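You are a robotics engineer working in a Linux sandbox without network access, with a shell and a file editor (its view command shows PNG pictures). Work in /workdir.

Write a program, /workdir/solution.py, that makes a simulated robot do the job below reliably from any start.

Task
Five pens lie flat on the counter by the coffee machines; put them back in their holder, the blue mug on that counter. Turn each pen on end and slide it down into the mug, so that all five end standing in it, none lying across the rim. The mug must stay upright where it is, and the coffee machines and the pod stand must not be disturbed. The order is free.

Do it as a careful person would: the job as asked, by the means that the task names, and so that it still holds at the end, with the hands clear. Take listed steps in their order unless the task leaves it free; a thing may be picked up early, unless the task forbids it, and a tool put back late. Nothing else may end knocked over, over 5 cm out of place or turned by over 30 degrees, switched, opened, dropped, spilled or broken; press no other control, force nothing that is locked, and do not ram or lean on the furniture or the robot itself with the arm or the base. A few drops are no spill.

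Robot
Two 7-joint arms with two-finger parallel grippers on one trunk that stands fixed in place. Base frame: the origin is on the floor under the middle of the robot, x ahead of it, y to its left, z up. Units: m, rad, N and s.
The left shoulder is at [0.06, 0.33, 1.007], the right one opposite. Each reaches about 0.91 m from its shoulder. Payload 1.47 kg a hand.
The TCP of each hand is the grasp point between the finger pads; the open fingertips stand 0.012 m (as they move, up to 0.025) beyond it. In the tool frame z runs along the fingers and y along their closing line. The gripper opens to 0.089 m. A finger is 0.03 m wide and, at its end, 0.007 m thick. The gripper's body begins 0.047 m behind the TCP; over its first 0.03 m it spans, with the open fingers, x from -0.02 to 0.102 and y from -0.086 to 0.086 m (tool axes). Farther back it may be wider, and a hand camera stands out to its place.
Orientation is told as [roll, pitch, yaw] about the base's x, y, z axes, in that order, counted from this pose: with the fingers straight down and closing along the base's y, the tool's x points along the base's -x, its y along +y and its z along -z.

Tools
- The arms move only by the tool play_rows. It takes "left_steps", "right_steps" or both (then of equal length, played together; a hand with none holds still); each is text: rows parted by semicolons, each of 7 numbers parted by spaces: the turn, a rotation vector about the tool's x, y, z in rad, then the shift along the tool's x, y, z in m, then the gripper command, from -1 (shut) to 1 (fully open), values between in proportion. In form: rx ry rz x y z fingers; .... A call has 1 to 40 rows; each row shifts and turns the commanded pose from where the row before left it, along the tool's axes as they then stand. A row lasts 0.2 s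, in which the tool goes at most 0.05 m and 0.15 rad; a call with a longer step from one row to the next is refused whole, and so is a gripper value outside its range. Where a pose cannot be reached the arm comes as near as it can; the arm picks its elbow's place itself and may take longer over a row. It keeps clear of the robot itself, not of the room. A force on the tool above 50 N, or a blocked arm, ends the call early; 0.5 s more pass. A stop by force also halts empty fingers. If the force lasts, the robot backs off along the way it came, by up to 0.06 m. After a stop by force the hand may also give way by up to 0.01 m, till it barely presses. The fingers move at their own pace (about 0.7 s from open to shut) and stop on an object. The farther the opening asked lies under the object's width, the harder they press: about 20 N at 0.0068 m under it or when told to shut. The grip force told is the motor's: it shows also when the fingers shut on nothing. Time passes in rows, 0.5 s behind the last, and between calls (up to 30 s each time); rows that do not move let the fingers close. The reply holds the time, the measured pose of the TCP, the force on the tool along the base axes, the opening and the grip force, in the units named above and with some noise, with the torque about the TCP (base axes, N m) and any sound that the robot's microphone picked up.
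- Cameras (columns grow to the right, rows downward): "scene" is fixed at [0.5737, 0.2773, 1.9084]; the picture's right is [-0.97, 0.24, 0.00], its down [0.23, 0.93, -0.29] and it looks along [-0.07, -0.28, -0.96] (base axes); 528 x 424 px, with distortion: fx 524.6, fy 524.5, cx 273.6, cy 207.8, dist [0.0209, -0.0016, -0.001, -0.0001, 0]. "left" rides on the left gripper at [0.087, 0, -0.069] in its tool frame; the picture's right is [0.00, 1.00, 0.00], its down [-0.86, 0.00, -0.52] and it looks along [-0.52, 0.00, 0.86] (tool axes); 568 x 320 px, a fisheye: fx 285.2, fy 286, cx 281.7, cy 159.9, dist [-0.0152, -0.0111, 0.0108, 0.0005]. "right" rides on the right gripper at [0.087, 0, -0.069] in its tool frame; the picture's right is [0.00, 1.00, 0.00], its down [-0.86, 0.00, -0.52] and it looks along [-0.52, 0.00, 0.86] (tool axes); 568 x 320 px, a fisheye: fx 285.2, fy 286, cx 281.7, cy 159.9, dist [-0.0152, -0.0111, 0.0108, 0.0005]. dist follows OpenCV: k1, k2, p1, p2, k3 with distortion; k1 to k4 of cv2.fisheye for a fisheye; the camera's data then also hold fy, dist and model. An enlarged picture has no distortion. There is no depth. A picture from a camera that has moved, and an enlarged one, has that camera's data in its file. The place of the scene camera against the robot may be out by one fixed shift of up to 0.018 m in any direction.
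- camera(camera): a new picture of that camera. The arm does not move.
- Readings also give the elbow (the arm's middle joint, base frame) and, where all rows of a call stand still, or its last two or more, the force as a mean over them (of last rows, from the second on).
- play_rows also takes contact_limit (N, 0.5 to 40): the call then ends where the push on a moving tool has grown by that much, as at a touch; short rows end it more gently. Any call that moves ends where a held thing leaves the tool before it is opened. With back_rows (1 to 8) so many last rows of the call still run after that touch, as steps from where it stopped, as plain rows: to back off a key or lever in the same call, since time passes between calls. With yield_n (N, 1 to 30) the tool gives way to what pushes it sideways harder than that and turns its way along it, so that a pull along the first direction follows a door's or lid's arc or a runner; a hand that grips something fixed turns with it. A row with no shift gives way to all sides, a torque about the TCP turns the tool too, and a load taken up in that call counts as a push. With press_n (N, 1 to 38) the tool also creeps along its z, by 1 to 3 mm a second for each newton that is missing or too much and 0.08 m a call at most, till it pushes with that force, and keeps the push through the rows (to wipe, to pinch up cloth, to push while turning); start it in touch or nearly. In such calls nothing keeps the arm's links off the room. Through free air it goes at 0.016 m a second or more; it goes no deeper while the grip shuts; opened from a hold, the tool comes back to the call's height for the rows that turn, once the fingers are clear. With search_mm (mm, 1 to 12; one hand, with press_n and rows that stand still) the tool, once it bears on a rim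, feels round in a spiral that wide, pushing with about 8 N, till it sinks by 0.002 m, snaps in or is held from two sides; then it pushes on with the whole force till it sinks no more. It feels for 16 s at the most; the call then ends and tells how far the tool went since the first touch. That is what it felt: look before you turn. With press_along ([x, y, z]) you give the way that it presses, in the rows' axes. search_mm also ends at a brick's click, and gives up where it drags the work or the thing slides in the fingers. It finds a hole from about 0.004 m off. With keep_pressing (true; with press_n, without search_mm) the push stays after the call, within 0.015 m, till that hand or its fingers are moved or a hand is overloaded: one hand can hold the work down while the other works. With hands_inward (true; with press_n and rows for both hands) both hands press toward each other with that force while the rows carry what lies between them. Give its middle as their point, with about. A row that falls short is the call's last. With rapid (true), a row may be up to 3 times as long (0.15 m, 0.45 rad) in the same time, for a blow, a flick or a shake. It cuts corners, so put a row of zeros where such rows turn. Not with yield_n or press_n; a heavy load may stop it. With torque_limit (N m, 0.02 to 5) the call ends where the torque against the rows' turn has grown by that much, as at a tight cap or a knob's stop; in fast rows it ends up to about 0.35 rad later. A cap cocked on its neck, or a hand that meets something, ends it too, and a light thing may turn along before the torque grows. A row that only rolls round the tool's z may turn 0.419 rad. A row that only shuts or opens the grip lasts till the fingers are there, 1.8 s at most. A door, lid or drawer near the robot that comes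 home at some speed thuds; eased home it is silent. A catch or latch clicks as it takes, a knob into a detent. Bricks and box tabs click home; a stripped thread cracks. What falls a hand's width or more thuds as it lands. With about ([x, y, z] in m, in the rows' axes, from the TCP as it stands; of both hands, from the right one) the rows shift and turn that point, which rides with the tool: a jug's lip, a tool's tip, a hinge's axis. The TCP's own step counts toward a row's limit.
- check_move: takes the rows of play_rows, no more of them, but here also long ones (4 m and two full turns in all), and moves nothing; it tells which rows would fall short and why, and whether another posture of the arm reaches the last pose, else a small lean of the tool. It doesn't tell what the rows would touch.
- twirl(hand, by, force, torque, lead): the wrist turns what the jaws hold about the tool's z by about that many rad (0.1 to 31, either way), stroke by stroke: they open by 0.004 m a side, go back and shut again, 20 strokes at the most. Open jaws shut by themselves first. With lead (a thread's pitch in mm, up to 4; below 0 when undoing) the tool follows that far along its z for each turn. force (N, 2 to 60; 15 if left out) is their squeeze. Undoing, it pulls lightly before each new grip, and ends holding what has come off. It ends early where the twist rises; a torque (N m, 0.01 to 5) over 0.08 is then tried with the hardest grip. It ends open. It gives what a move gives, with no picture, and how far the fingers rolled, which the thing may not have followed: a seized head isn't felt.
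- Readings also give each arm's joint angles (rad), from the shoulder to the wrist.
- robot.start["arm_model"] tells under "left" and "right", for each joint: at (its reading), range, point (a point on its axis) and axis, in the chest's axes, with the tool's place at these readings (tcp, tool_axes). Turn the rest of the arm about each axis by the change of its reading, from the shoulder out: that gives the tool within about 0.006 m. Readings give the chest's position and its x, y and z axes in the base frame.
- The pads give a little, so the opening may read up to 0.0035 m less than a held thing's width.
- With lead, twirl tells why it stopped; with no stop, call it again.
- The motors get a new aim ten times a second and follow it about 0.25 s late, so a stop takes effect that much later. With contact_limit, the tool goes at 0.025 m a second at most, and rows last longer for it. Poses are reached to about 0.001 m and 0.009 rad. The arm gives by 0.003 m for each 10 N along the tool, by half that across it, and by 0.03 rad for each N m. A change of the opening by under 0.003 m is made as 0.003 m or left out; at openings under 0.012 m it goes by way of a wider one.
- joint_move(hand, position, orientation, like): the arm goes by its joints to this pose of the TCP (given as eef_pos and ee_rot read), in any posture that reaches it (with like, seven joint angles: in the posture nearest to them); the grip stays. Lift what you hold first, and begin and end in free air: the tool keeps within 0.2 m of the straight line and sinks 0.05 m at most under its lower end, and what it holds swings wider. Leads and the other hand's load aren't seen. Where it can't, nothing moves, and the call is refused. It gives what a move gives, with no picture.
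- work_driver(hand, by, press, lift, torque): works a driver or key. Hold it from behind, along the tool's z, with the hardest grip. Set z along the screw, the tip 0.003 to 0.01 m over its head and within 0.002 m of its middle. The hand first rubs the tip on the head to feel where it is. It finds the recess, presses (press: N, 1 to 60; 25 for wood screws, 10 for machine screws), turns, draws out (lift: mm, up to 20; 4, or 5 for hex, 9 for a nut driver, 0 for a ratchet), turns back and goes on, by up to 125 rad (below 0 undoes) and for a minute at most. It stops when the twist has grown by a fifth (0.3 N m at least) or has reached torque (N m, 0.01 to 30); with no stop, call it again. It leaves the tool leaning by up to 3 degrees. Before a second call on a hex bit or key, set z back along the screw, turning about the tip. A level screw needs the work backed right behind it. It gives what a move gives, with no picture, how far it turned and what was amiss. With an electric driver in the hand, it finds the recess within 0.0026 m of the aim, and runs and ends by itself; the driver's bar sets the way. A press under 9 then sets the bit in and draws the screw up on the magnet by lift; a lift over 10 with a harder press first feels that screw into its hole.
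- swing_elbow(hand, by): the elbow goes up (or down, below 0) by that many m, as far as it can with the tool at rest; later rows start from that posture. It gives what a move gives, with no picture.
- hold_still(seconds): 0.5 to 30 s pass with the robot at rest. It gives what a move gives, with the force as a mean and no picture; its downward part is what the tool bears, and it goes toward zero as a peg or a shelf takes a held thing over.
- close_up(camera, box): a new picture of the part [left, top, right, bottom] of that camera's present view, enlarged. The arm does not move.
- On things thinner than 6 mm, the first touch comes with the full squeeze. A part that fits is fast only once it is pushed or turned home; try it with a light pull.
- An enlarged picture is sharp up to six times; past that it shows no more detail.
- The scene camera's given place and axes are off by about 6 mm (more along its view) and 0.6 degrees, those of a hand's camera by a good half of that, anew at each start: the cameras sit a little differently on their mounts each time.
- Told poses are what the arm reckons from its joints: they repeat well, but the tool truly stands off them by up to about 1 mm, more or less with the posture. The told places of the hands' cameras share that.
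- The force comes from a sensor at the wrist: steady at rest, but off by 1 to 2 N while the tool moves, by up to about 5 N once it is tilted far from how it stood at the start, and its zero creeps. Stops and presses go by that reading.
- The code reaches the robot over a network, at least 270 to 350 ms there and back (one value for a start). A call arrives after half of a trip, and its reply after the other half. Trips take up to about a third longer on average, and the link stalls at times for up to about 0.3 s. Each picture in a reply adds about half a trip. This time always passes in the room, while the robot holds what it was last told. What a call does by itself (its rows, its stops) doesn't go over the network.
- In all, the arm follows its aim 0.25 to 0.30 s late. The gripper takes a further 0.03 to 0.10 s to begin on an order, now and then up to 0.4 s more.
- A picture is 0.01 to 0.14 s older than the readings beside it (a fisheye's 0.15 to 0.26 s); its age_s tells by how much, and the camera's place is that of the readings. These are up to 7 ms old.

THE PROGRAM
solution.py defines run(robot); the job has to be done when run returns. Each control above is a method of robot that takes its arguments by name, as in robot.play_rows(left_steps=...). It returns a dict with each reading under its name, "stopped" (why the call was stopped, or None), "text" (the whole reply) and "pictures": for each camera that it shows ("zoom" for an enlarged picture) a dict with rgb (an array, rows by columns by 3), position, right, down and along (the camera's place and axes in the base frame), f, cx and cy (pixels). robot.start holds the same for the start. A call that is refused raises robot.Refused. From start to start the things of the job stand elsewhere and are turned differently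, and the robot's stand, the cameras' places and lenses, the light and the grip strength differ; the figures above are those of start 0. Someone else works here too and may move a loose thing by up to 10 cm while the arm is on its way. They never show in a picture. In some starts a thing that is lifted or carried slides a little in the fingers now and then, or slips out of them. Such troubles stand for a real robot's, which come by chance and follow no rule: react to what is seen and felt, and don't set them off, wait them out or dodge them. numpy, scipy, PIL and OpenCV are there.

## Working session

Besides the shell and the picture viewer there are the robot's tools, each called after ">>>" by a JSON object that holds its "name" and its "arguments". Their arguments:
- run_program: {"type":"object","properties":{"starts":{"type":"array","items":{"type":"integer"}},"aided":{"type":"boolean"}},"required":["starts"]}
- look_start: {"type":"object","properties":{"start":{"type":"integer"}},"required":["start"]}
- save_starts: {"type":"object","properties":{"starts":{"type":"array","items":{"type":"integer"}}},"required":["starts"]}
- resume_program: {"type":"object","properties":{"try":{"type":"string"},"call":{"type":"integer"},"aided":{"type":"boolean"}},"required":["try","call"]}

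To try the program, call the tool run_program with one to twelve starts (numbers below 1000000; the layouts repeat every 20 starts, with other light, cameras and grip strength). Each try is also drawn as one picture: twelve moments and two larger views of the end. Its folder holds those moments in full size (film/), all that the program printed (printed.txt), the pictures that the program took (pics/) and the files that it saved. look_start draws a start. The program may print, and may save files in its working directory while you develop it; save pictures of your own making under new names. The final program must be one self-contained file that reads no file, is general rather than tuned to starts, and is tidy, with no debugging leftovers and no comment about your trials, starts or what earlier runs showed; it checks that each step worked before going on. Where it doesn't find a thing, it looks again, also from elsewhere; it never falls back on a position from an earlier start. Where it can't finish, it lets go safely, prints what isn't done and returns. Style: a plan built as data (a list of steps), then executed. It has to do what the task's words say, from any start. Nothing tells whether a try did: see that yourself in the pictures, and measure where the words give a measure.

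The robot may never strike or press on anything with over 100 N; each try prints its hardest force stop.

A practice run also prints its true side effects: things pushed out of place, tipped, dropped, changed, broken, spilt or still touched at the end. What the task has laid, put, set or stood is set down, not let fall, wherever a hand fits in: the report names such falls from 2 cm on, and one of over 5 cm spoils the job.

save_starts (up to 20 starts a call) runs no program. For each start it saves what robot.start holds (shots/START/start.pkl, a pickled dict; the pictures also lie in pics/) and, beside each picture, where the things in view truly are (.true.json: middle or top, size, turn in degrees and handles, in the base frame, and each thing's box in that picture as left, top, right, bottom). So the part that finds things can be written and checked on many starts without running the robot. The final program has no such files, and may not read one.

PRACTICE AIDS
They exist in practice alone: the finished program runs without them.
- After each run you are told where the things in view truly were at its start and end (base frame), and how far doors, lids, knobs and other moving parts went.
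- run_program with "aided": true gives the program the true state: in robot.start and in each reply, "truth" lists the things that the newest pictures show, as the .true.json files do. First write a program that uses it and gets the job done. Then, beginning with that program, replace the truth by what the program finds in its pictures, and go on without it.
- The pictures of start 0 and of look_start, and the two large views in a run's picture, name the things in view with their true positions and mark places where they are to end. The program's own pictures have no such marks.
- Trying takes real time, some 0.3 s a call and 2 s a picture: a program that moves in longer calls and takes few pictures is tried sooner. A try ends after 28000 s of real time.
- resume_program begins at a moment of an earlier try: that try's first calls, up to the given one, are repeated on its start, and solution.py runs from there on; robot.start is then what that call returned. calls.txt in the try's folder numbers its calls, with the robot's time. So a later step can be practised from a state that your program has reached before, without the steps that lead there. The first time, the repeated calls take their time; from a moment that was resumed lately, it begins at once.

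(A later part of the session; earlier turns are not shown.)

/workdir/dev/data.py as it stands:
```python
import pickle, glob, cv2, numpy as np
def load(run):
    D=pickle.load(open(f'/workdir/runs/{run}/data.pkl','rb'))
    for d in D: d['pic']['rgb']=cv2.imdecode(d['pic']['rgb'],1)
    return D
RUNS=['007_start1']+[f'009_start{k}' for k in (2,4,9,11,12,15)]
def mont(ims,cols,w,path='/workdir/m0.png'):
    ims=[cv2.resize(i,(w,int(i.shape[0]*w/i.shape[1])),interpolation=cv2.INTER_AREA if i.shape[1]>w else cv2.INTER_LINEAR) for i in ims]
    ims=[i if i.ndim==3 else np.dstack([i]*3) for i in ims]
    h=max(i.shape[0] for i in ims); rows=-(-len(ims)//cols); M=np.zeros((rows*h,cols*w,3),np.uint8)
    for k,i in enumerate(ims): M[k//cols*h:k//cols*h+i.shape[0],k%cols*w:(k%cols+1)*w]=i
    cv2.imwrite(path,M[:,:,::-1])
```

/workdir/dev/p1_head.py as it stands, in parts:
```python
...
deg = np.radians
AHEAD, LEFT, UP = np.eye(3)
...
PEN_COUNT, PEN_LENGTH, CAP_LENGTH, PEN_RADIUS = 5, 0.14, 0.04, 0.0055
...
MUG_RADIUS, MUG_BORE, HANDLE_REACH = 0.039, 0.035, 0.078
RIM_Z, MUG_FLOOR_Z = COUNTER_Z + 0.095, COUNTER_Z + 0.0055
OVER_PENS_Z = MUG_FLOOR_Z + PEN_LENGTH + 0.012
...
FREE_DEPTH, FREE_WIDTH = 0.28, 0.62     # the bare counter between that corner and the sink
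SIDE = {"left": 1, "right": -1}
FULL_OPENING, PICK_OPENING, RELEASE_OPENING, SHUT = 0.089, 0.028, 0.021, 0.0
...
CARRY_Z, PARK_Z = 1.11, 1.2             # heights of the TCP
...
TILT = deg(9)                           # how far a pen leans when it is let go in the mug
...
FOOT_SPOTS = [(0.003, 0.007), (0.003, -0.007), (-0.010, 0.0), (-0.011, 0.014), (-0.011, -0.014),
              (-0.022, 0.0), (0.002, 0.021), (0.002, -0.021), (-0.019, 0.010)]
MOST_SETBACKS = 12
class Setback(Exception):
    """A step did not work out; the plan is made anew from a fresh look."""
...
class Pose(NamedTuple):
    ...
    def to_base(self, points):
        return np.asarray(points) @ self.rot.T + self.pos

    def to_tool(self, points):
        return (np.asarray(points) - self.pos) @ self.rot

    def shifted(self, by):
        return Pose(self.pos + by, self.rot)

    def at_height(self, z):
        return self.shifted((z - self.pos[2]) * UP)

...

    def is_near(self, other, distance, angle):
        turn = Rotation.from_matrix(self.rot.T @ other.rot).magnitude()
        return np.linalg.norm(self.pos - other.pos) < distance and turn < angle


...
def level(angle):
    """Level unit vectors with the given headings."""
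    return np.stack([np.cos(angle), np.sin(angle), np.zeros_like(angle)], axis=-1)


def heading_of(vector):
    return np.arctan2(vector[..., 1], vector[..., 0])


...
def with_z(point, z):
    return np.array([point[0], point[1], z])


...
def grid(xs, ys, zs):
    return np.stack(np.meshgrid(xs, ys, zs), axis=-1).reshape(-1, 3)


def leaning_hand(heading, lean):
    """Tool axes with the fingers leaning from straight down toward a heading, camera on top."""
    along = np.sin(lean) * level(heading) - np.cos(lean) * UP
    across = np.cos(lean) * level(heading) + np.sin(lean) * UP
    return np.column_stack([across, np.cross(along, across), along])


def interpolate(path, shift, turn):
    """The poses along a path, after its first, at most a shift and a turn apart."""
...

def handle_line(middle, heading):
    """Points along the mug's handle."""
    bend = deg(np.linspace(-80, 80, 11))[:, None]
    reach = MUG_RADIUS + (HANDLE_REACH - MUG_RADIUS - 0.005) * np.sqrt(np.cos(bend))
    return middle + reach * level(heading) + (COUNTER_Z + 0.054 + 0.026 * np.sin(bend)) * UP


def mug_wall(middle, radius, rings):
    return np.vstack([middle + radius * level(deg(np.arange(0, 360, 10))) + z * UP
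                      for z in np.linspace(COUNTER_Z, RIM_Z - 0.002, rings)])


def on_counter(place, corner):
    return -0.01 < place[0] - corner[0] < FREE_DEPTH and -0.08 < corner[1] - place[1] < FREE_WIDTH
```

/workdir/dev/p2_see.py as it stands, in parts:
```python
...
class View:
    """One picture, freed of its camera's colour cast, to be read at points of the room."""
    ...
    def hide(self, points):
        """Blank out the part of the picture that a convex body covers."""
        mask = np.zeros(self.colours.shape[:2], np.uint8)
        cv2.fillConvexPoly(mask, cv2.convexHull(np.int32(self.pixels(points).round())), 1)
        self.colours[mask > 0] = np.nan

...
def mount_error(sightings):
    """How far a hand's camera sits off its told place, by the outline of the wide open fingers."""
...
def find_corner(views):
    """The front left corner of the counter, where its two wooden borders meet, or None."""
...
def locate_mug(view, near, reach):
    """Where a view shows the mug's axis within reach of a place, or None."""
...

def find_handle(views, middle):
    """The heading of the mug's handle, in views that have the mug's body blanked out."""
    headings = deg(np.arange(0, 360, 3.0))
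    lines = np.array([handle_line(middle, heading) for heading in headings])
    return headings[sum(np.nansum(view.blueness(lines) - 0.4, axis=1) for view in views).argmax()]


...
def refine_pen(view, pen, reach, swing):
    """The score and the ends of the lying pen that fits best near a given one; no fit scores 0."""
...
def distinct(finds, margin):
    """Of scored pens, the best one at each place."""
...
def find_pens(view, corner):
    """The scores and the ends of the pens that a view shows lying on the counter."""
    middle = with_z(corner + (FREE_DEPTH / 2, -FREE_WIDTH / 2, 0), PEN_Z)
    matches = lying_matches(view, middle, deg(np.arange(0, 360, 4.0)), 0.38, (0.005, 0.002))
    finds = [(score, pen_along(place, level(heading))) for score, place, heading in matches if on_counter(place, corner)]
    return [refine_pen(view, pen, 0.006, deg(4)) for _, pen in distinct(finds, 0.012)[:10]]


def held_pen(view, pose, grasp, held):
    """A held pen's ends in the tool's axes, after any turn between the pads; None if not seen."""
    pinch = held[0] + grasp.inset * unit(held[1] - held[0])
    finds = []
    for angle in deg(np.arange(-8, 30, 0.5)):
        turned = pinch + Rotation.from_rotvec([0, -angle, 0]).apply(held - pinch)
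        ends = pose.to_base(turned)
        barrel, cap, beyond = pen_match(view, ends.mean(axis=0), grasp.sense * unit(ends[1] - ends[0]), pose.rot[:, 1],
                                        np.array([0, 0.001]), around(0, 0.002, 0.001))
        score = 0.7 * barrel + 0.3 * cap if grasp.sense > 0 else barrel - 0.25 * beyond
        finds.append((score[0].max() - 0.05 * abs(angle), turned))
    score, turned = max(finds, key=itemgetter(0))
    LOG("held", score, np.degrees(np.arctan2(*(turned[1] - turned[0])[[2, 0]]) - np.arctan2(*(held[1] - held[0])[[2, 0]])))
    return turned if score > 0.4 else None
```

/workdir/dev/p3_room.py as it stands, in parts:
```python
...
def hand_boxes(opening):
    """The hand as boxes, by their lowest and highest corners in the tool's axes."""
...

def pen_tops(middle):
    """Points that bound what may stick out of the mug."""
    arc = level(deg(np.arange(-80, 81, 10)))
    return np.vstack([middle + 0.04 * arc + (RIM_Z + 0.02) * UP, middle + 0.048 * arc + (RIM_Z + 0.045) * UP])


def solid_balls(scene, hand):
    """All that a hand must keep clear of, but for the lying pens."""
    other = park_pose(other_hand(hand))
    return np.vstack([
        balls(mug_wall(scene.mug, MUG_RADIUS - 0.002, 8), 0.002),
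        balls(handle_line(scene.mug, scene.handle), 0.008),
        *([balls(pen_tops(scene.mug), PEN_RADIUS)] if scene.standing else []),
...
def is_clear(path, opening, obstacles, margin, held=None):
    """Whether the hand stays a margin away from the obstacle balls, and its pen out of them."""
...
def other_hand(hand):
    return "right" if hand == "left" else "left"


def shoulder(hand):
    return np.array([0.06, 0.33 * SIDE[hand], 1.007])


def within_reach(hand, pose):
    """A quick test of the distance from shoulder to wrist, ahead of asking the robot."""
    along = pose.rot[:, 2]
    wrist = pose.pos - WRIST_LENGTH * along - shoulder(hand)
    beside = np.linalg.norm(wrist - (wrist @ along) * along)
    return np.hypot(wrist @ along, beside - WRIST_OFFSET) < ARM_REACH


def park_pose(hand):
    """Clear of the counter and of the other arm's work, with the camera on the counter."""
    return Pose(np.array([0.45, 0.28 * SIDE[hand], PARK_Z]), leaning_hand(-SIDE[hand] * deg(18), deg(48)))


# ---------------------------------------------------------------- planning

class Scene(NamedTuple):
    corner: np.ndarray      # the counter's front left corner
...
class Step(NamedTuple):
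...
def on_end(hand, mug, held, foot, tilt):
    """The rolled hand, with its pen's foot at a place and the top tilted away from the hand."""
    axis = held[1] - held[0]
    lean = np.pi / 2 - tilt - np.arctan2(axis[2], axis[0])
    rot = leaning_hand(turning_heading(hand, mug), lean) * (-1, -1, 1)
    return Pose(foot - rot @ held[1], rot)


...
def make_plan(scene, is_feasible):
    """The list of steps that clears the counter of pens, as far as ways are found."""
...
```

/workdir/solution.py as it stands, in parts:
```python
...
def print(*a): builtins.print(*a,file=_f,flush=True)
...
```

```bash
cd /workdir/dev; cat t_mug.py | head -60; echo ----; cat t_pen.py | head -50; echo ----; head -30 t_held.py; ls ../runs/009_start2 ../runs/009_start2/pics | head -40; wc -l ../runs/009_start2/calls.txt; tail -3 ../runs/009_start2/calls.txt | cut -c1-200; ls ../runs/009_start2/pics | wc -l
```

```text
exec(open('p1_head.py').read()); exec(open('p2_see.py').read())
from data import *
import time, collections
E=collections.defaultdict(list)
for r in RUNS:
    D=load(r)
    for d in D:
        m=[o for o in d['truth'] if 'blue mug' in o['name']]
        if not m or d['tag'] in('low','gripped','over'): continue
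        key=(d['tag'],d['cam'])
        c=with_z(np.array(m[0]['centre'])-0.0195*level(deg(m[0]['yaw'])),0)
        p,s=locate_mug(View(d['pic']),*((c,0.02) if d['tag']=='entered' else (np.array([0.7,0,0]),0.25)))
        E[key].append((r,*(p-c)[:2]*1000,s))
for k,v in E.items():
    print(k)
    print('    ',' | '.join('%s %.1f %.1f (%.1f) s%.2f'%(r[9:],*np.mean([x[1:3] for x in v if x[0]==r],0),np.ptp([x[1:3] for x in v if x[0]==r],axis=0).max(),min(x[3] for x in v if x[0]==r)) for r in RUNS if any(x[0]==r for x in v)))
----
exec(open('p1_head.py').read()); exec(open('p2_see.py').read())
from data import *
import time,sys
C=pickle.load(open('calib.pkl','rb')); mean=np.mean([c[0] for c in C.values()],0)
for r in RUNS[:int(sys.argv[1])]:
    D=load(r); print(r); seen={}
    for d in D:
        key=(d['tag'],d['cam']); seen[key]=seen.get(key,0)+1
        if d['tag'] not in('survey','after') or seen[key]!=(3 if d['tag']=='after' else 1): continue
        if d['tag']=='survey': T=D[0]['truth']
        else: T=d['truth']
        v=View(d['pic'])
        if d['cam']!='scene': v.eye+=d['poses'][d['cam']][1]@(C[int(r[9:]),d['cam']][0]-mean)
        p,s=locate_mug(v,np.array([0.7,0,0]),0.25); v.hide(mug_hull(p))
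        t=time.time(); F=find_pens(v,np.array([0.68,0,PEN_Z]),0.33); t=time.time()-t
        true=[pen_along(with_z(o['centre'],PEN_Z),level(deg(o['yaw']-90))) for o in T if o['name'].endswith('pen') and o['centre'][2]<0.92]
        out=[]
        for s,pen in F:
            e=min([pen-q for q in true],key=lambda e:np.abs(e).max(),default=np.ones((2,3)))
            out.append('%.2f(%.0f,%.0f)'%(s,*e.mean(0)[:2]*1000) if np.abs(e).max()<0.03 else 'X%.2f[%.2f,%.2f]'%(s,*pen.mean(0)[:2]))
        print('  ',key,len(true),'%.1fs'%t,' '.join(out))
----
exec(open('p1_head.py').read()); exec(open('p2_see.py').read()); exec(open('p3_room.py').read())
from data import *
import time,sys,types
def LOG(*a): global last; last=a
LEVEL=np.diag([-1.,1,-1])
def calib(k):
    S=pickle.load(open(f'../shots/{k}/start.pkl','rb'))
    return {h:mount_error([(View(S['pictures'][h]),Pose(np.array(S[h+'_eef_pos']),Rotation.from_euler('xyz',S[h+'_ee_rot']).as_matrix()@LEVEL))]) for h in SIDE}
def mk(d,C,w):
    if d['cam']=='scene': return View(d['pic'])
    P=Pose(*d['poses'][d['cam']]); v=View(d['pic'],P.rot@C[d['cam']])
    m,h=hand_boxes(w)
    for a,b in list(zip(m,h))[:3]: v.hide(P.to_base(box_surface(a-b,a+b,0.02)))
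    return v
if __name__=='__main__':
 for r in RUNS:
    D=load(r); print(r); C=calib(int(r[9:]))
    V=[mk(d,C,0.028) for d in D[:3]]; T=D[0]['truth']
    corner=find_corner(V[1:]); red=[o for o in T if o['name']=='red pen'][0]; m=[o for o in T if 'blue mug' in o['name']][0]
    ms=[locate_mug(v,np.array([0.7,0,0]),0.25) for v in V]; mid=np.mean(ms[1:],0); V[0].eye+=mid-ms[0]
    for v,q in zip(V,[mid]+ms[1:]): v.hide(mug_wall(q,0.042,2))
    print('  corner err',np.round(corner-red['centre']-(-0.16,0.19,0),3),'handle',np.degrees(find_handle(V,mid)).round(),m['yaw']%360)
    t=time.time(); F=distinct([f for v in V for f in find_pens(v,corner)],0.015)
    true=[pen_along(with_z(o['centre'],PEN_Z),level(deg(o['yaw']-90))) for o in T if o['name'].endswith('pen') and o['centre'][2]<0.92]; out=[]
    for s,pen in F:
        e=min([pen-q for q in true],key=lambda e:np.abs(e).max(),default=np.ones((2,3)))
        out.append('%.2f(%.0f,%.0f)'%(s,*e.mean(0)[:2]*1000) if np.abs(e).max()<0.03 else 'X%.2f[%.2f,%.2f]'%(s,*pen.mean(0)[:2]))
    print('  %.1fs'%(time.time()-t),*out[:10]); out=[]; out2=[]
    for d in D:
        if d['tag'] in('hover','low'):
../runs/009_start2:
calls.txt
data.pkl
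film
film.png
log.txt
pics
printed.txt
solution.py

../runs/009_start2/pics:
000_left.json
000_left.png
000_right.json
000_right.png
000_scene.json
000_scene.png
007_scene.json
007_scene.png
008_left.json
008_left.png
009_right.json
009_right.png
014_left.json
014_left.png
016_left.json
016_left.png
021_left.json
021_left.png
025_left.json
025_left.png
029_left.json
029_left.png
030_right.json
030_right.png
033_left.json
033_left.png
042_left.json
042_left.png
043_right.json
97 ../runs/009_start2/calls.txt
95 169.7 s play_rows
96 171.1 s joint_move
97 171.4 s camera
74
```

```bash
cd /workdir/dev
cat > p4_job.py <<'EOF'


# ---------------------------------------------------------------- the arms

class Arm:
    """One arm with its gripper and camera, moved along paths of poses."""

    LEVEL = np.diag([-1.0, 1.0, -1.0])      # the tool's axes at roll, pitch and yaw zero
    ELBOW_UP = [0.1, -0.3, 0.1, 2.0, -0.3, 0.6, 0.4]

    def __init__(self, robot, hand):
        self.robot, self.hand = robot, hand
        self.opening, self.eye_error = FULL_OPENING, np.zeros(3)
        self.read(robot.start)
        self.start_sighting = View(robot.start["pictures"][hand]), self.pose

    def read(self, reply):
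        turn = Rotation.from_euler("xyz", reply[self.hand + "_ee_rot"]).as_matrix()
        self.pose = Pose(np.array(reply[self.hand + "_eef_pos"]), turn @ self.LEVEL)
        self.width = reply[self.hand + "_gripper_width"]
        self.stopped = reply["stopped"]
        LOG("read", self, reply)

    def picture(self):
        return self.robot.camera(camera=self.hand)["pictures"][self.hand]

    def calibrate(self):
        self.eye_error = mount_error([self.start_sighting, (View(self.picture()), self.pose)])
        LOG("eye", self.hand, self.eye_error * 1000)

    def look(self):
        """A view from the hand's camera, with the fingers blanked out."""
        view = View(self.picture(), self.pose.rot @ self.eye_error)
        for box in hand_boxes(self.width)[:3]:
            view.hide(self.pose.to_base(grid(*box.T)))
        LOG("look", self, view)
        return view

    def rows(self, poses):
        rows = [[*Rotation.from_matrix(a.rot.T @ b.rot).as_rotvec(), *a.to_tool(b.pos),
                 2 * self.opening / FULL_OPENING - 1] for a, b in zip(poses, poses[1:])]
        return {self.hand + "_steps": "; ".join(" ".join(f"{value:.5f}" for value in row) for row in rows)}

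    def can_follow(self, path):
        """Whether the robot says that the arm gets along this path from where it is."""
        try:
            text = self.robot.check_move(**self.rows([self.pose, *path]))["text"]
            LOG("check", self.hand, text)
            return "fall short" not in text
        except self.robot.Refused as refusal:
            LOG("check refused", str(refusal))
            return False

    def play(self, path, speed=0.15, **options):
        """Follow a path till its end or till something stops the arm."""
        poses = [self.pose, *interpolate([self.pose, *path], 0.2 * speed, min(0.14, speed))]
        for first in range(0, len(poses) - 1, 40):
            self.read(self.robot.play_rows(**self.rows(poses[first:first + 41]), **options))
            if self.stopped:
                break

    def move(self, path, speed=0.15):
        """Follow a path through free air."""
        self.play(path, speed)
        self.expect(path[-1])

    def feel(self, path, force, speed=0.025):
        """Follow a path slowly, till its end or till a touch of that force."""
        self.play(path, speed, contact_limit=force)

    def expect(self, pose):
        if self.stopped or self.pose.distance(pose) > 0.008:
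            raise Setback(f"the {self.hand} arm did not get there ({self.stopped or 'out of reach'})")

    def grip(self, opening):
        self.opening = opening
        self.play([self.pose])

    def holds_pen(self):
        return self.opening == SHUT and 0.006 < self.width < 0.015

    def park(self):
        """Swing from free air to the parking pose, ending with the wrist unwound."""
        pose = park_pose(self.hand)
        angles = Rotation.from_matrix(pose.rot @ self.LEVEL).as_euler("xyz")
        self.read(self.robot.joint_move(hand=self.hand, position=pose.pos.tolist(), orientation=angles.tolist(),
                                        like=self.ELBOW_UP))
        self.expect(pose)

    def retreat(self):
        """Take the empty hand back along its fingers, up, in toward the shoulder, and park it."""
        back = self.pose.shifted(0.03 * UP - 0.01 * self.pose.rot[:, 2])
        self.play([back, back.shifted(-0.05 * back.rot[:, 2])], 0.08)
        self.opening = PICK_OPENING
        home = shoulder(self.hand) + 0.42 * level(heading_of(self.pose.pos - shoulder(self.hand)))
        self.play([self.pose.at_height(max(self.pose.pos[2], CARRY_Z)), Pose(with_z(home, PARK_Z), self.pose.rot)])
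        self.park()


# ---------------------------------------------------------------- the job

class Job:
    """What is known of the scene, and the actions that a plan's steps name."""

    def __init__(self, robot):
        self.robot = robot
        self.arms = {hand: Arm(robot, hand) for hand in SIDE}
        self.scene = Scene(None, None, None, [], 0)
        self.failed = []            # transfers that ended in a setback
        self.held = None            # the ends of the pen in the hand, in the tool's axes
        self.way = []               # the poses by which that pen came from the counter

    def looks(self):
        """Ever more views of the counter: from the parked hands, then from other places."""
        yield [arm.look() for arm in self.arms.values()]
        for hand, pose in LOOKOUTS:
            arm = self.arms[hand]
            arm.move([pose])
            view = arm.look()
            arm.park()
            yield [view]

    def survey(self):
        """Find the mug and the lying pens, looking on for as long as something is missing."""
        corner, standing = self.scene.corner, self.scene.standing
        views, mugs, finds, searched = [], [], [], 0
        for new_views in self.looks():
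            views += new_views
            corner = find_corner(views) if corner is None else corner
            if corner is None:
                continue
            mugs += [find_mug(view, corner) for view in views[len(mugs):]]
            if all(mug is None for mug in mugs):
                continue
            mug = np.median([mug for mug in mugs if mug is not None], axis=0)
            if not searched:
                views.append(self.overhead_view(mug))
                mugs.append(None)
            for view in views[searched:]:
                view.hide(mug_outline(mug, standing))
                finds += find_pens(view, corner)
            searched = len(views)
            LOG("finds", mugs, [(round(s, 2), *np.round(p.mean(0)[:2], 3), round(np.degrees(heading_of(p[1] - p[0])))) for s, p in distinct(finds, 0.015)[:8]])
            sure = [pen for score, pen in distinct(finds, 0.015) if score > 0.7][:PEN_COUNT]
            if len(sure) + standing >= PEN_COUNT:
                break
        if not searched:
            raise Setback("the mug on its counter was not found")
        standing = min(standing, PEN_COUNT - len(sure))
        pens = [pen for score, pen in distinct(finds, 0.015) if score > 0.5][:PEN_COUNT - standing]
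        self.scene = Scene(corner, mug, find_handle(views, mug), pens, standing)
        LOG("scene", corner, mug, np.degrees(self.scene.handle), len(pens), standing)

    def overhead_view(self, mug):
        """A view from the fixed camera, its place corrected by where it shows the mug."""
        picture = self.robot.camera(camera="scene")["pictures"]["scene"]
        seen = locate_mug(View(picture), mug, 0.04)
        return View(picture, (0, 0, 0) if seen is None else mug - seen)

    def is_feasible(self, scene, transfer, last):
        """Whether a transfer that ends by these poses is untried, clear of things and within reach."""
        grasp = transfer.grasp
        pose = grasp.pose(transfer.pen)
        lift = [pose.shifted(by) for by in transfer.lift]
        path = [pose.at_height(CARRY_Z), pose, *lift, *transfer.carry, *last]
        return (not any(tried.grasp == grasp and is_same(tried.pen, transfer.pen) for tried in self.failed)
                and all(within_reach(grasp.hand, pose) for pose in path)
                and is_clear([lift[-1], *transfer.carry], 2 * PEN_RADIUS, solid_balls(scene, grasp.hand), 0.008, grasp.held())
                and self.arms[grasp.hand].can_follow(path))

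    def execute(self, plan):
        for action, subject in plan:
            LOG("step", action, subject)
            try:
                getattr(self, action)(subject)
            except (Setback, self.robot.Refused):
                if isinstance(subject, Transfer):
                    self.failed.append(subject)
                raise

    def recover(self):
        """Lay a held pen back where it came from, and park the hands."""
        for arm in self.arms.values():
            if arm.holds_pen():
                nearest = np.argmin([arm.pose.distance(pose) for pose in self.way[1:]]) + 1
                arm.play(self.way[nearest:0:-1], 0.1)
                arm.feel([self.way[0].shifted(-0.002 * UP)], 3)
            if arm.opening == SHUT:
                arm.grip(RELEASE_OPENING)
            if arm.pose.distance(park_pose(arm.hand)) > 0.02:
                arm.retreat()

    def prepare(self, hand):
        """Park a hand and find how its camera sits."""
        arm = self.arms[hand]
        arm.park()
        arm.calibrate()
        arm.grip(PICK_OPENING)

    def pinch(self, transfer):
        """Look at the pen from above, feel down to the counter on both sides of it, and shut the fingers."""
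        grasp, arm = transfer.grasp, self.arms[transfer.grasp.hand]
        arm.move([grasp.pose(transfer.pen).at_height(CARRY_Z)])
        pen = self.sight_pen(arm, transfer.pen, 0.02, 0.5)
        pose = grasp.pose(pen)
        if not is_clear([pose.at_height(CARRY_Z), pose], PICK_OPENING, solid_balls(self.scene, arm.hand), 0):
            raise Setback("there is no room for the hand at a pen")
        arm.move([pose.at_height(RIM_Z + 0.08)])
        arm.feel([pose.shifted(0.012 * UP)], 6)
        arm.expect(pose.shifted(0.012 * UP))
        self.sight_pen(arm, pen, 0.008, 0.3)
        arm.feel([pose.shifted(-0.004 * UP)], 3, 0.012)
        if arm.pose.pos[2] > pose.pos[2] + 0.005:
            raise Setback("a finger came down on something")
        arm.play([arm.pose.shifted(0.0008 * UP)])
        arm.grip(SHUT)
        if not arm.holds_pen():
            raise Setback("the fingers shut on no pen")
        self.way = [arm.pose, *map(arm.pose.shifted, transfer.lift), *transfer.carry]

    def sight_pen(self, arm, pen, reach, least_score):
        view = arm.look()
        view.hide(mug_outline(self.scene.mug, self.scene.standing))
        score, seen = refine_pen(view, pen, reach, deg(8))
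        LOG("sight", score, (seen - pen)[:, :2].ravel() * 1000)
        if score < least_score:
            raise Setback("a pen is no longer where it was")
        return seen

    def carry(self, transfer):
        """Lift the pen and take it along its way."""
        arm = self.arms[transfer.grasp.hand]
        arm.move(self.way[1:-len(transfer.carry)], 0.08)
        arm.move(transfer.carry)
        if not arm.holds_pen():
            raise Setback("a pen slipped out of the fingers")

    def over_spot(self, hand, spot, z, tilt):
        return on_end(hand, self.scene.mug, self.held, with_z(self.scene.mug[:2] + spot, z), tilt)

    def aim(self, transfer):
        """See how the pen hangs, dip its foot into the mug, and see from there just where the mug is."""
        hand, spot = transfer.grasp.hand, FOOT_SPOTS[self.scene.standing]
        arm = self.arms[hand]
        self.held = held_pen(arm.look(), arm.pose, transfer.grasp)
        self.way.append(self.over_spot(hand, spot, OVER_PENS_Z, 0))
        arm.move(self.way[-1:], 0.1)
        arm.feel([self.over_spot(hand, spot, RIM_Z - 0.015, TILT)], 2.5)
        for witness in (arm, self.arms[other_hand(hand)]):
            mug = locate_mug(witness.look(), self.scene.mug, 0.015)
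            LOG("aim", witness.hand, None if mug is None else (mug - self.scene.mug) * 1000)
            if mug is not None:
                self.scene = self.scene._replace(mug=mug)
                return
        raise Setback("the mug is no longer where it was")

    def stand(self, transfer):
        """Feel down to the mug's floor, at another spot where a pen is in the way, and let go."""
        hand, own = transfer.grasp.hand, FOOT_SPOTS[self.scene.standing]
        arm = self.arms[hand]
        spots = [own, *(spot for spot in FOOT_SPOTS[self.scene.standing:] if spot != own)]
        for most_gap, spot in itertools.product((0.012, 0.04), spots):
            arm.feel([self.over_spot(hand, spot, z, TILT) for z in (RIM_Z - 0.02, MUG_FLOOR_Z - 0.012)], 2.5)
            gap = arm.pose.to_base(self.held[1])[2] - MUG_FLOOR_Z
            LOG("gap", spot, gap * 1000, arm.stopped)
            if not arm.holds_pen() and gap > RIM_Z - MUG_FLOOR_Z:
                raise Setback("a pen slipped out of the fingers")
            if gap < most_gap or not arm.holds_pen():
                arm.grip(RELEASE_OPENING)
                self.scene = self.scene._replace(standing=self.scene.standing + 1)
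                return
            arm.move([self.over_spot(hand, spot, OVER_PENS_Z, TILT)], 0.08)
        raise Setback("a pen finds no way down in the mug")

    def lay(self, transfer):
        """Feel down to the counter and let go."""
        arm, place = self.arms[transfer.grasp.hand], transfer.carry[-1].shifted(-0.03 * UP)
        arm.feel([place.shifted(-0.004 * UP)], 3, 0.015)
        if arm.pose.pos[2] > place.pos[2] + 0.01:
            raise Setback("something lies where a pen was to be laid")
        arm.grip(RELEASE_OPENING)

    def withdraw(self, transfer):
        self.arms[transfer.grasp.hand].retreat()

    def check(self, expected):
        """Look whether the pens and the mug are as the plan has them by now."""
        self.survey()
        if not (len(self.scene.pens) == len(expected.pens)
                and np.linalg.norm(self.scene.mug - expected.mug) < 0.01
                and all(any(is_same(pen, other) for other in self.scene.pens) for pen in expected.pens)):
            raise Setback("things do not lie as planned")


def run(robot):
    job = Job(robot)
    for _ in range(MOST_SETBACKS):
        try:
            job.execute([Step("prepare", hand) for hand, arm in job.arms.items() if arm.opening == FULL_OPENING])
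            job.recover()
            job.survey()
            plan = make_plan(job.scene, job.is_feasible)
            if not plan and not job.failed:
                break
            if not plan:
                job.failed.clear()
            job.execute(plan)
        except (Setback, robot.Refused) as setback:
            print(f"Setback: {setback}.")
            LOG("SETBACK", str(setback))
        if job.scene.standing == PEN_COUNT and not job.scene.pens:
            break
    try:
        job.recover()
    except (Setback, robot.Refused) as setback:
        print(f"The hands are open but not parked: {setback}.")
    left = PEN_COUNT - job.scene.standing
    print(f"Not done: {left} of the pens are not known to stand in the mug." if left else "All pens stand in the mug.")
EOF
cat > p0_log.py <<'EOF'


import pickle as _pk
_f = open('log.txt', 'w')
def _fmt(x):
    if isinstance(x, np.ndarray): return str(np.round(x, 4).tolist())
    if isinstance(x, (float, np.floating)): return '%.3f' % x
    if isinstance(x, (list, tuple)): return '(' + ' '.join(_fmt(y) for y in x) + ')'
    return str(x)[:200]
_last = {}
def LOG(tag, *a):
    if tag == 'read':
        arm, r = a
        a = (r['clock'], arm.hand, arm.pose.pos, np.round(r[arm.hand + '_joint angles'], 2), arm.width, np.array(r[arm.hand + '_force']), arm.stopped)
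        print(tag, *map(_fmt, a), file=_f, flush=True)
        for o in r.get('truth', []):
            if o['name'].endswith('pen') or 'blue mug' in o['name']:
                now = (*np.round(o['centre'], 3).tolist(), o['yaw'], o['tilt'])
                if _last.get(o['name']) != now:
                    print('      T', o['name'], now, (np.round(arm.pose.to_tool(o['centre']) * 1000) if arm.opening == SHUT else ''), file=_f, flush=True)
                _last[o['name']] = now
        return
    if tag == 'look':
        arm, v = a
        a = (arm.hand, arm.pose.pos, np.round(Rotation.from_matrix(arm.pose.rot).as_rotvec(), 4), arm.width)
    if tag == 'step':
        action, s = a
        if isinstance(s, Transfer):
            g = s.grasp
            a = (action.upper(),) + ((g.hand, g.sense, g.inset, round(np.degrees(g.lean)), round(np.degrees(g.skew)), s.pen.mean(0), s.lift[1]) if action == 'pinch' else ())
        else: a = (action.upper(),)
    print(tag, *map(_fmt, a), file=_f, flush=True)
EOF
python - <<'EOF'
import re
def sub(f,a,b):
    s=open(f).read(); assert a in s,(f,a); open(f,'w').write(s.replace(a,b))
sub('p1_head.py','''    def is_near(self, other, distance, angle):
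        turn = Rotation.from_matrix(self.rot.T @ other.rot).magnitude()
        return np.linalg.norm(self.pos - other.pos) < distance and turn < angle
''','''    def distance(self, other):
        """How far apart two poses are, a radian counting as 0.1 m."""
        return np.linalg.norm(self.pos - other.pos) + 0.1 * Rotation.from_matrix(self.rot.T @ other.rot).magnitude()
''')
sub('p1_head.py','''def handle_line(''','''def is_same(pen, other):
    return np.linalg.norm(pen - other, axis=1).max() < 0.015


def handle_line(''')
sub('p1_head.py','''def on_counter(''','''def pen_tops(middle):
    """Points that bound what may stick out of the mug."""
    arc = level(deg(np.arange(-80, 81, 10)))
    return np.vstack([middle + 0.04 * arc + (RIM_Z + 0.02) * UP, middle + 0.048 * arc + (RIM_Z + 0.045) * UP])


def mug_outline(middle, standing):
    """Points that bound the mug's body and any pens in it."""
    return np.vstack([mug_wall(middle, MUG_RADIUS + 0.004, 2), *([pen_tops(middle)] if standing else [])])


def on_counter(''')
sub('p3_room.py','''def pen_tops(middle):
    """Points that bound what may stick out of the mug."""
    arc = level(deg(np.arange(-80, 81, 10)))
    return np.vstack([middle + 0.04 * arc + (RIM_Z + 0.02) * UP, middle + 0.048 * arc + (RIM_Z + 0.045) * UP])


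''','')
sub('p3_room.py','''

# ---------------------------------------------------------------- planning''','''

LOOKOUTS = [(hand, Pose(np.array([0.54, y * SIDE[hand], 1.17]), leaning_hand(0, deg(45))))
            for y in (0.2, 0.05) for hand in SIDE]


# ---------------------------------------------------------------- planning''')
sub('p2_see.py','''def find_handle(''','''def find_mug(view, corner):
    return locate_mug(view, corner + (FREE_DEPTH / 2, -FREE_WIDTH / 2, 0), FREE_WIDTH / 2)


def find_handle(''')
sub('p2_see.py','''def held_pen(view, pose, grasp, held):
    """A held pen's ends in the tool's axes, after any turn between the pads; None if not seen."""
''','''def held_pen(view, pose, grasp):
    """A held pen's ends in the tool's axes, after any turn between the pads that a view shows."""
    held = grasp.held()
''')
sub('p2_see.py','return turned if score > 0.4 else None','return turned if score > 0.4 else held')
EOF
cat > build.sh <<'EOF'
#!/bin/bash
cd /workdir/dev
if [ "$1" = final ]; then cat p1_head.py p2_see.py p3_room.py p4_job.py | grep -v '^ *LOG(' > ../solution.py
else cat p1_head.py p2_see.py p3_room.py p4_job.py p0_log.py > ../solution.py; fi
python -m py_compile ../solution.py && wc -l ../solution.py
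EOF
chmod +x build.sh; ./build.sh; python t_plan.py | head -5
```

```text
950 ../solution.py
0 [ 0.724 -0.015] 150 0.2s 0 l y0.24 | r y-0.22 | l y0.18 | r y-0.16 | l y0.12 
1 [ 0.743 -0.004] -131 0.2s 0 l y0.24 | r y-0.22 | l y0.18 | r y-0.16 | l y0.12 
2 [0.627 0.071] -178 0.2s 0 l y0.29 | l y0.23 | r y-0.17 | r y-0.11 | l y0.17 S-15 
3 [ 0.583 -0.005] 72 0.2s 0 l y0.24 | r y-0.22 | l y0.18 | r y-0.16 | l y0.12 S-30 
4 [ 0.614 -0.055] 61 0.2s 0 r y-0.27 | l y0.19 | r y-0.21 | l y0.13 | l y0.07 L50 
```

>>> {"name": "run_program", "arguments": {"starts": [0,3,4,6,9,13], "aided": true}}

```text
start 0: the program ran to its end; ended at 357 s after 141 calls; force stops 0; side effects: none; picture: runs/010_start0/film.png
truly, at the start (base frame, m): blue pen middle [0.735, 0.24, 0.915], turned 90.0 degrees; blue mug middle [0.707, -0.005, 0.958], turned 150.0 degrees; black pen middle [0.735, 0.18, 0.915], turned 90.0 degrees; red pen middle [0.735, 0.12, 0.915], turned 90.0 degrees; blue pen middle [0.625, -0.158, 0.915], turned -90.0 degrees; black pen middle [0.625, -0.218, 0.915], turned -90.0 degrees; dishwasher start key middle [0.524, -0.006, 0.826], slid to -0.0 (shut 0.0, open 0.002)
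truly, at the end (base frame, m): blue pen middle [0.746, -0.014, 0.983], turned -91.0 degrees; blue mug middle [0.707, -0.005, 0.958], turned 150.0 degrees; black pen middle [0.735, -0.017, 0.983], turned -95.0 degrees; red pen middle [0.737, -0.033, 0.983], turned -113.0 degrees; blue pen middle [0.732, -0.006, 0.977], turned 108.0 degrees; black pen middle [0.743, -0.024, 0.983], turned 91.0 degrees; dishwasher cancel key middle [0.524, 0.064, 0.826], slid to -0.0 (shut 0.0, open 0.002)
truly, parts that move: dishwasher start key slides from 0 (shut) to 2 (open) mm: -0 at the start, -0 to -0 on the way, -0 at the end; dishwasher cancel key slides from 0 (shut) to 2 (open) mm: -0 at the start, -0 to -0 on the way, -0 at the end; carafe brewer lid turns from 0 (shut) to 75 (open) degrees: -0 at the start, -0 to -0 on the way, -0 at the end; carafe brewer sixteen oz key slides from 0 (shut) to 2 (open) mm: -0 at the start, -0 to -0 on the way, -0 at the end; carafe brewer twelve oz key slides from 0 (shut) to 2 (open) mm: -0 at the start, -0 to -0 on the way, -0 at the end; carafe brewer twenty-two oz key slides from 0 (shut) to 2 (open) mm: -0 at the start, -0 to -0 on the way, -0 at the end; pod brewer six oz key slides from 0 (shut) to 2 (open) mm: -0 at the start, -0 to -0 on the way, -0 at the end; pod brewer lid turns from 0 (shut) to 75 (open) degrees: -0 at the start, -0 to -0 on the way, -0 at the end
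Setback: the left arm did not get there (stopped in row 8 (left hand): the held thing left the tool; the commanded pose is now the measured one).
All pens stand in the mug.

start 3: the program ran to its end; ended at 926 s after 399 calls; force stops 0; side effects: pen on the floor; picture: runs/010_start3/film.png
truly, at the start (base frame, m): blue pen middle [0.685, 0.24, 0.915], turned 90.0 degrees; blue mug middle [0.589, 0.014, 0.958], turned 72.0 degrees; black pen middle [0.685, 0.18, 0.915], turned 90.0 degrees; red pen middle [0.685, 0.12, 0.915], turned 90.0 degrees; blue pen middle [0.575, -0.158, 0.915], turned -90.0 degrees; black pen middle [0.575, -0.218, 0.915], turned -90.0 degrees; dishwasher cancel key middle [0.474, 0.064, 0.826], slid to -0.0 (shut 0.0, open 0.002)
truly, at the end (base frame, m): blue pen middle [0.604, -0.013, 0.983], turned -102.0 degrees; blue mug middle [0.589, 0.014, 0.958], turned 72.0 degrees; black pen middle [0.595, -0.025, 0.984], turned -97.0 degrees; red pen middle [0.589, -0.004, 0.978], turned -106.0 degrees; blue pen middle [0.6, 0.002, 0.98], turned 97.0 degrees; black pen middle [0.431, -0.21, 0.005], turned -81.0 degrees; morning roast coffee pod middle [0.848, -0.126, 1.208], turned -148.0 degrees; morning roast coffee pod middle [0.848, -0.126, 1.147], turned -149.0 degrees; dishwasher cancel key middle [0.474, 0.064, 0.826], slid to -0.0 (shut 0.0, open 0.002); glass carafe middle [0.838, 0.249, 1.008], turned 155.0 degrees; decaf coffee pod middle [0.889, -0.192, 1.208], turned 32.0 degrees
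truly, parts that move: dishwasher cancel key slides from 0 (shut) to 2 (open) mm: -0 at the start, -0 to -0 on the way, -0 at the end; carafe brewer lid turns from 0 (shut) to 75 (open) degrees: -0 at the start, -0 to -0 on the way, -0 at the end; carafe brewer sixteen oz key slides from 0 (shut) to 2 (open) mm: -0 at the start, -0 to -0 on the way, -0 at the end; carafe brewer twelve oz key slides from 0 (shut) to 2 (open) mm: -0 at the start, -0 to -0 on the way, -0 at the end; carafe brewer twenty-two oz key slides from 0 (shut) to 2 (open) mm: -0 at the start, -0 to -0 on the way, -0 at the end; pod brewer six oz key slides from 0 (shut) to 2 (open) mm: -0 at the start, -0 to -0 on the way, -0 at the end; pod brewer lid turns from 0 (shut) to 75 (open) degrees: -0 at the start, -0 to -0 on the way, -0 at the end; pod brewer eight oz key slides from 0 (shut) to 2 (open) mm: -0 at the start, -0 to -0 on the way, -0 at the end
Setback: the right arm did not get there (stopped in row 30 (right hand): the held thing left the tool; the commanded pose is now the measured one).
Setback: things do not lie as planned.
Setback: a pen is no longer where it was.
Setback: the right arm did not get there (stopped in row 5 (right hand): the held thing left the tool; the commanded pose is now the measured one).
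Setback: the right arm did not get there (stopped in row 15 (right hand): the held thing left the tool; the commanded pose is now the measured one).
Setback: things do not lie as planned.
Setback: a pen is no longer where it was.
Setback: a pen is no longer where it was.
Setback: a pen is no longer where it was.
Setback: things do not lie as planned.
Setback: a pen is no longer where it was.
Setback: a pen is no longer where it was.
Not done: 1 of the pens are not known to stand in the mug.

start 4: the program ran to its end; ended at 352 s after 142 calls; force stops 0; side effects: none; picture: runs/010_start4/film.png
truly, at the start (base frame, m): blue pen middle [0.685, 0.19, 0.915], turned 90.0 degrees; blue mug middle [0.623, -0.038, 0.958], turned 61.0 degrees; black pen middle [0.685, 0.13, 0.915], turned 90.0 degrees; red pen middle [0.685, 0.07, 0.915], turned 90.0 degrees; blue pen middle [0.575, -0.208, 0.915], turned -90.0 degrees; black pen middle [0.575, -0.268, 0.915], turned -90.0 degrees
truly, at the end (base frame, m): blue pen middle [0.636, -0.06, 0.983], turned -99.0 degrees; blue mug middle [0.623, -0.038, 0.958], turned 61.0 degrees; black pen middle [0.621, -0.045, 0.984], turned -97.0 degrees; red pen middle [0.628, -0.068, 0.981], turned -103.0 degrees; blue pen middle [0.627, -0.054, 0.984], turned 93.0 degrees; black pen middle [0.638, -0.049, 0.984], turned 96.0 degrees; morning roast coffee pod middle [0.848, -0.177, 1.208], turned -148.0 degrees; morning roast coffee pod middle [0.848, -0.177, 1.147], turned -149.0 degrees; dishwasher start key middle [0.474, -0.056, 0.826], slid to -0.0 (shut 0.0, open 0.002); decaf coffee pod middle [0.889, -0.243, 1.208], turned 32.0 degrees; vanilla coffee pod middle [0.848, -0.177, 1.024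], turned -148.0 degrees
truly, parts that move: dishwasher start key slides from 0 (shut) to 2 (open) mm: -0 at the start, -0 to -0 on the way, -0 at the end; dishwasher cancel key slides from 0 (shut) to 2 (open) mm: -0 at the start, -0 to -0 on the way, -0 at the end; pod carousel rack turns from 0 (shut) to 360 (open) degrees: -0 at the start, -0 to -0 on the way, -0 at the end; pod brewer ten oz key slides from 0 (shut) to 2 (open) mm: -0 at the start, -0 to -0 on the way, -0 at the end; pod brewer lid turns from 0 (shut) to 75 (open) degrees: -0 at the start, -0 to -0 on the way, -0 at the end; pod brewer eight oz key slides from 0 (shut) to 2 (open) mm: -0 at the start, -0 to -0 on the way, -0 at the end; pod brewer six oz key slides from 0 (shut) to 2 (open) mm: -0 at the start, -0 to -0 on the way, -0 at the end; carafe brewer lid turns from 0 (shut) to 75 (open) degrees: -0 at the start, -0 to -0 on the way, -0 at the end
Setback: the left arm did not get there (stopped in row 6 (left hand): the held thing left the tool; the commanded pose is now the measured one).
All pens stand in the mug.

start 6: the program ran to its end; ended at 403 s after 161 calls; force stops 0; side effects: none; picture: runs/010_start6/film.png
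truly, at the start (base frame, m): blue pen middle [0.735, 0.19, 0.915], turned 90.0 degrees; blue mug middle [0.614, -0.024, 0.958], turned -108.0 degrees; black pen middle [0.735, 0.13, 0.915], turned 90.0 degrees; red pen middle [0.735, 0.07, 0.915], turned 90.0 degrees; blue pen middle [0.625, -0.208, 0.915], turned -90.0 degrees; black pen middle [0.625, -0.268, 0.915], turned -90.0 degrees
truly, at the end (base frame, m): blue pen middle [0.637, -0.015, 0.981], turned -99.0 degrees; blue mug middle [0.614, -0.024, 0.958], turned -108.0 degrees; black pen middle [0.631, 0.004, 0.983], turned -84.0 degrees; red pen middle [0.627, -0.02, 0.978], turned -104.0 degrees; blue pen middle [0.633, -0.005, 0.978], turned 94.0 degrees; black pen middle [0.641, 0.003, 0.983], turned 97.0 degrees; dishwasher start key middle [0.524, -0.056, 0.826], slid to -0.0 (shut 0.0, open 0.002)
truly, parts that move: dishwasher start key slides from 0 (shut) to 2 (open) mm: -0 at the start, -0 to -0 on the way, -0 at the end; dishwasher cancel key slides from 0 (shut) to 2 (open) mm: -0 at the start, -0 to -0 on the way, -0 at the end; pod carousel rack turns from 0 (shut) to 360 (open) degrees: -0 at the start, -0 to -0 on the way, -0 at the end; pod brewer lid turns from 0 (shut) to 75 (open) degrees: -0 at the start, -0 to -0 on the way, -0 at the end; pod brewer six oz key slides from 0 (shut) to 2 (open) mm: -0 at the start, -0 to -0 on the way, -0 at the end; carafe brewer twenty-two oz key slides from 0 (shut) to 2 (open) mm: -0 at the start, -0 to -0 on the way, -0 at the end; carafe brewer lid turns from 0 (shut) to 75 (open) degrees: -0 at the start, -0 to -0 on the way, -0 at the end; carafe brewer sixteen oz key slides from 0 (shut) to 2 (open) mm: -0 at the start, -0 to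 -0 on the way, -0 at the end
Setback: the left arm did not get there (stopped in row 12 (left hand): the held thing left the tool; the commanded pose is now the measured one).
Setback: the left arm did not get there (stopped in row 8 (left hand): the held thing left the tool; the commanded pose is now the measured one).
All pens stand in the mug.

start 9: the program ran to its end; ended at 402 s after 163 calls; force stops 0; side effects: none; picture: runs/010_start9/film.png
truly, at the start (base frame, m): blue pen middle [0.685, 0.19, 0.915], turned 90.0 degrees; blue mug middle [0.577, -0.031, 0.958], turned -36.0 degrees; black pen middle [0.685, 0.13, 0.915], turned 90.0 degrees; red pen middle [0.685, 0.07, 0.915], turned 90.0 degrees; blue pen middle [0.575, -0.208, 0.915], turned -90.0 degrees; black pen middle [0.575, -0.268, 0.915], turned -90.0 degrees; dishwasher cancel key middle [0.474, 0.014, 0.826], slid to -0.0 (shut 0.0, open 0.002); dishwasher start key middle [0.474, -0.056, 0.826], slid to -0.0 (shut 0.0, open 0.002)
truly, at the end (base frame, m): blue pen middle [0.583, -0.026, 0.983], turned -101.0 degrees; blue mug middle [0.577, -0.031, 0.958], turned -36.0 degrees; black pen middle [0.572, 0.002, 0.982], turned -103.0 degrees; red pen middle [0.576, -0.034, 0.98], turned -103.0 degrees; blue pen middle [0.569, -0.012, 0.976], turned 76.0 degrees; black pen middle [0.583, -0.015, 0.983], turned 93.0 degrees; morning roast coffee pod middle [0.848, -0.176, 1.208], turned -148.0 degrees; morning roast coffee pod middle [0.848, -0.176, 1.147], turned -149.0 degrees; dishwasher start key middle [0.474, -0.056, 0.826], slid to -0.0 (shut 0.0, open 0.002); decaf coffee pod middle [0.889, -0.242, 1.208], turned 32.0 degrees; vanilla coffee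 pod middle [0.848, -0.176, 1.024], turned -148.0 degrees
truly, parts that move: dishwasher cancel key slides from 0 (shut) to 2 (open) mm: -0 at the start, -0 to -0 on the way, -0 at the end; dishwasher start key slides from 0 (shut) to 2 (open) mm: -0 at the start, -0 to -0 on the way, -0 at the end; pod carousel rack turns from 0 (shut) to 360 (open) degrees: -0 at the start, -0 to -0 on the way, -0 at the end; pod brewer ten oz key slides from 0 (shut) to 2 (open) mm: -0 at the start, -0 to -0 on the way, -0 at the end; pod brewer lid turns from 0 (shut) to 75 (open) degrees: -0 at the start, -0 to -0 on the way, -0 at the end; pod brewer eight oz key slides from 0 (shut) to 2 (open) mm: -0 at the start, -0 to -0 on the way, -0 at the end; pod brewer six oz key slides from 0 (shut) to 2 (open) mm: -0 at the start, -0 to -0 on the way, -0 at the end; carafe brewer lid turns from 0 (shut) to 75 (open) degrees: -0 at the start, -0 to -0 on the way, -0 at the end
Setback: a pen is no longer where it was.
Setback: a pen is no longer where it was.
All pens stand in the mug.

start 13: the program ran to its end; ended at 316 s after 124 calls; force stops 0; side effects: none; picture: runs/010_start13/film.png
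truly, at the start (base frame, m): blue pen middle [0.685, 0.24, 0.915], turned 90.0 degrees; blue mug middle [0.631, 0.019, 0.958], turned -58.0 degrees; black pen middle [0.685, 0.18, 0.915], turned 90.0 degrees; red pen middle [0.685, 0.12, 0.915], turned 90.0 degrees; blue pen middle [0.575, -0.158, 0.915], turned -90.0 degrees; black pen middle [0.575, -0.218, 0.915], turned -90.0 degrees
truly, at the end (base frame, m): blue pen middle [0.643, 0.032, 0.983], turned -98.0 degrees; blue mug middle [0.631, 0.019, 0.958], turned -58.0 degrees; black pen middle [0.63, 0.039, 0.976], turned -104.0 degrees; red pen middle [0.632, 0.014, 0.983], turned -98.0 degrees; blue pen middle [0.635, 0.048, 0.98], turned 124.0 degrees; black pen middle [0.635, 0.023, 0.98], turned 95.0 degrees; morning roast coffee pod middle [0.848, -0.127, 1.208], turned -148.0 degrees; morning roast coffee pod middle [0.848, -0.127, 1.147], turned -149.0 degrees; dishwasher cancel key middle [0.474, 0.064, 0.826], slid to -0.0 (shut 0.0, open 0.002); glass carafe middle [0.838, 0.249, 1.008], turned 155.0 degrees; decaf coffee pod middle [0.889, -0.193, 1.208], turned 32.0 degrees
truly, parts that move: dishwasher cancel key slides from 0 (shut) to 2 (open) mm: -0 at the start, -0 to -0 on the way, -0 at the end; carafe brewer lid turns from 0 (shut) to 75 (open) degrees: -0 at the start, -0 to -0 on the way, -0 at the end; carafe brewer sixteen oz key slides from 0 (shut) to 2 (open) mm: -0 at the start, -0 to -0 on the way, -0 at the end; carafe brewer twelve oz key slides from 0 (shut) to 2 (open) mm: -0 at the start, -0 to -0 on the way, -0 at the end; carafe brewer twenty-two oz key slides from 0 (shut) to 2 (open) mm: -0 at the start, -0 to -0 on the way, -0 at the end; pod brewer six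 oz key slides from 0 (shut) to 2 (open) mm: -0 at the start, -0 to -0 on the way, -0 at the end; pod brewer lid turns from 0 (shut) to 75 (open) degrees: -0 at the start, -0 to -0 on the way, -0 at the end; pod brewer eight oz key slides from 0 (shut) to 2 (open) mm: -0 at the start, -0 to -0 on the way, -0 at the end
All pens stand in the mug.
```

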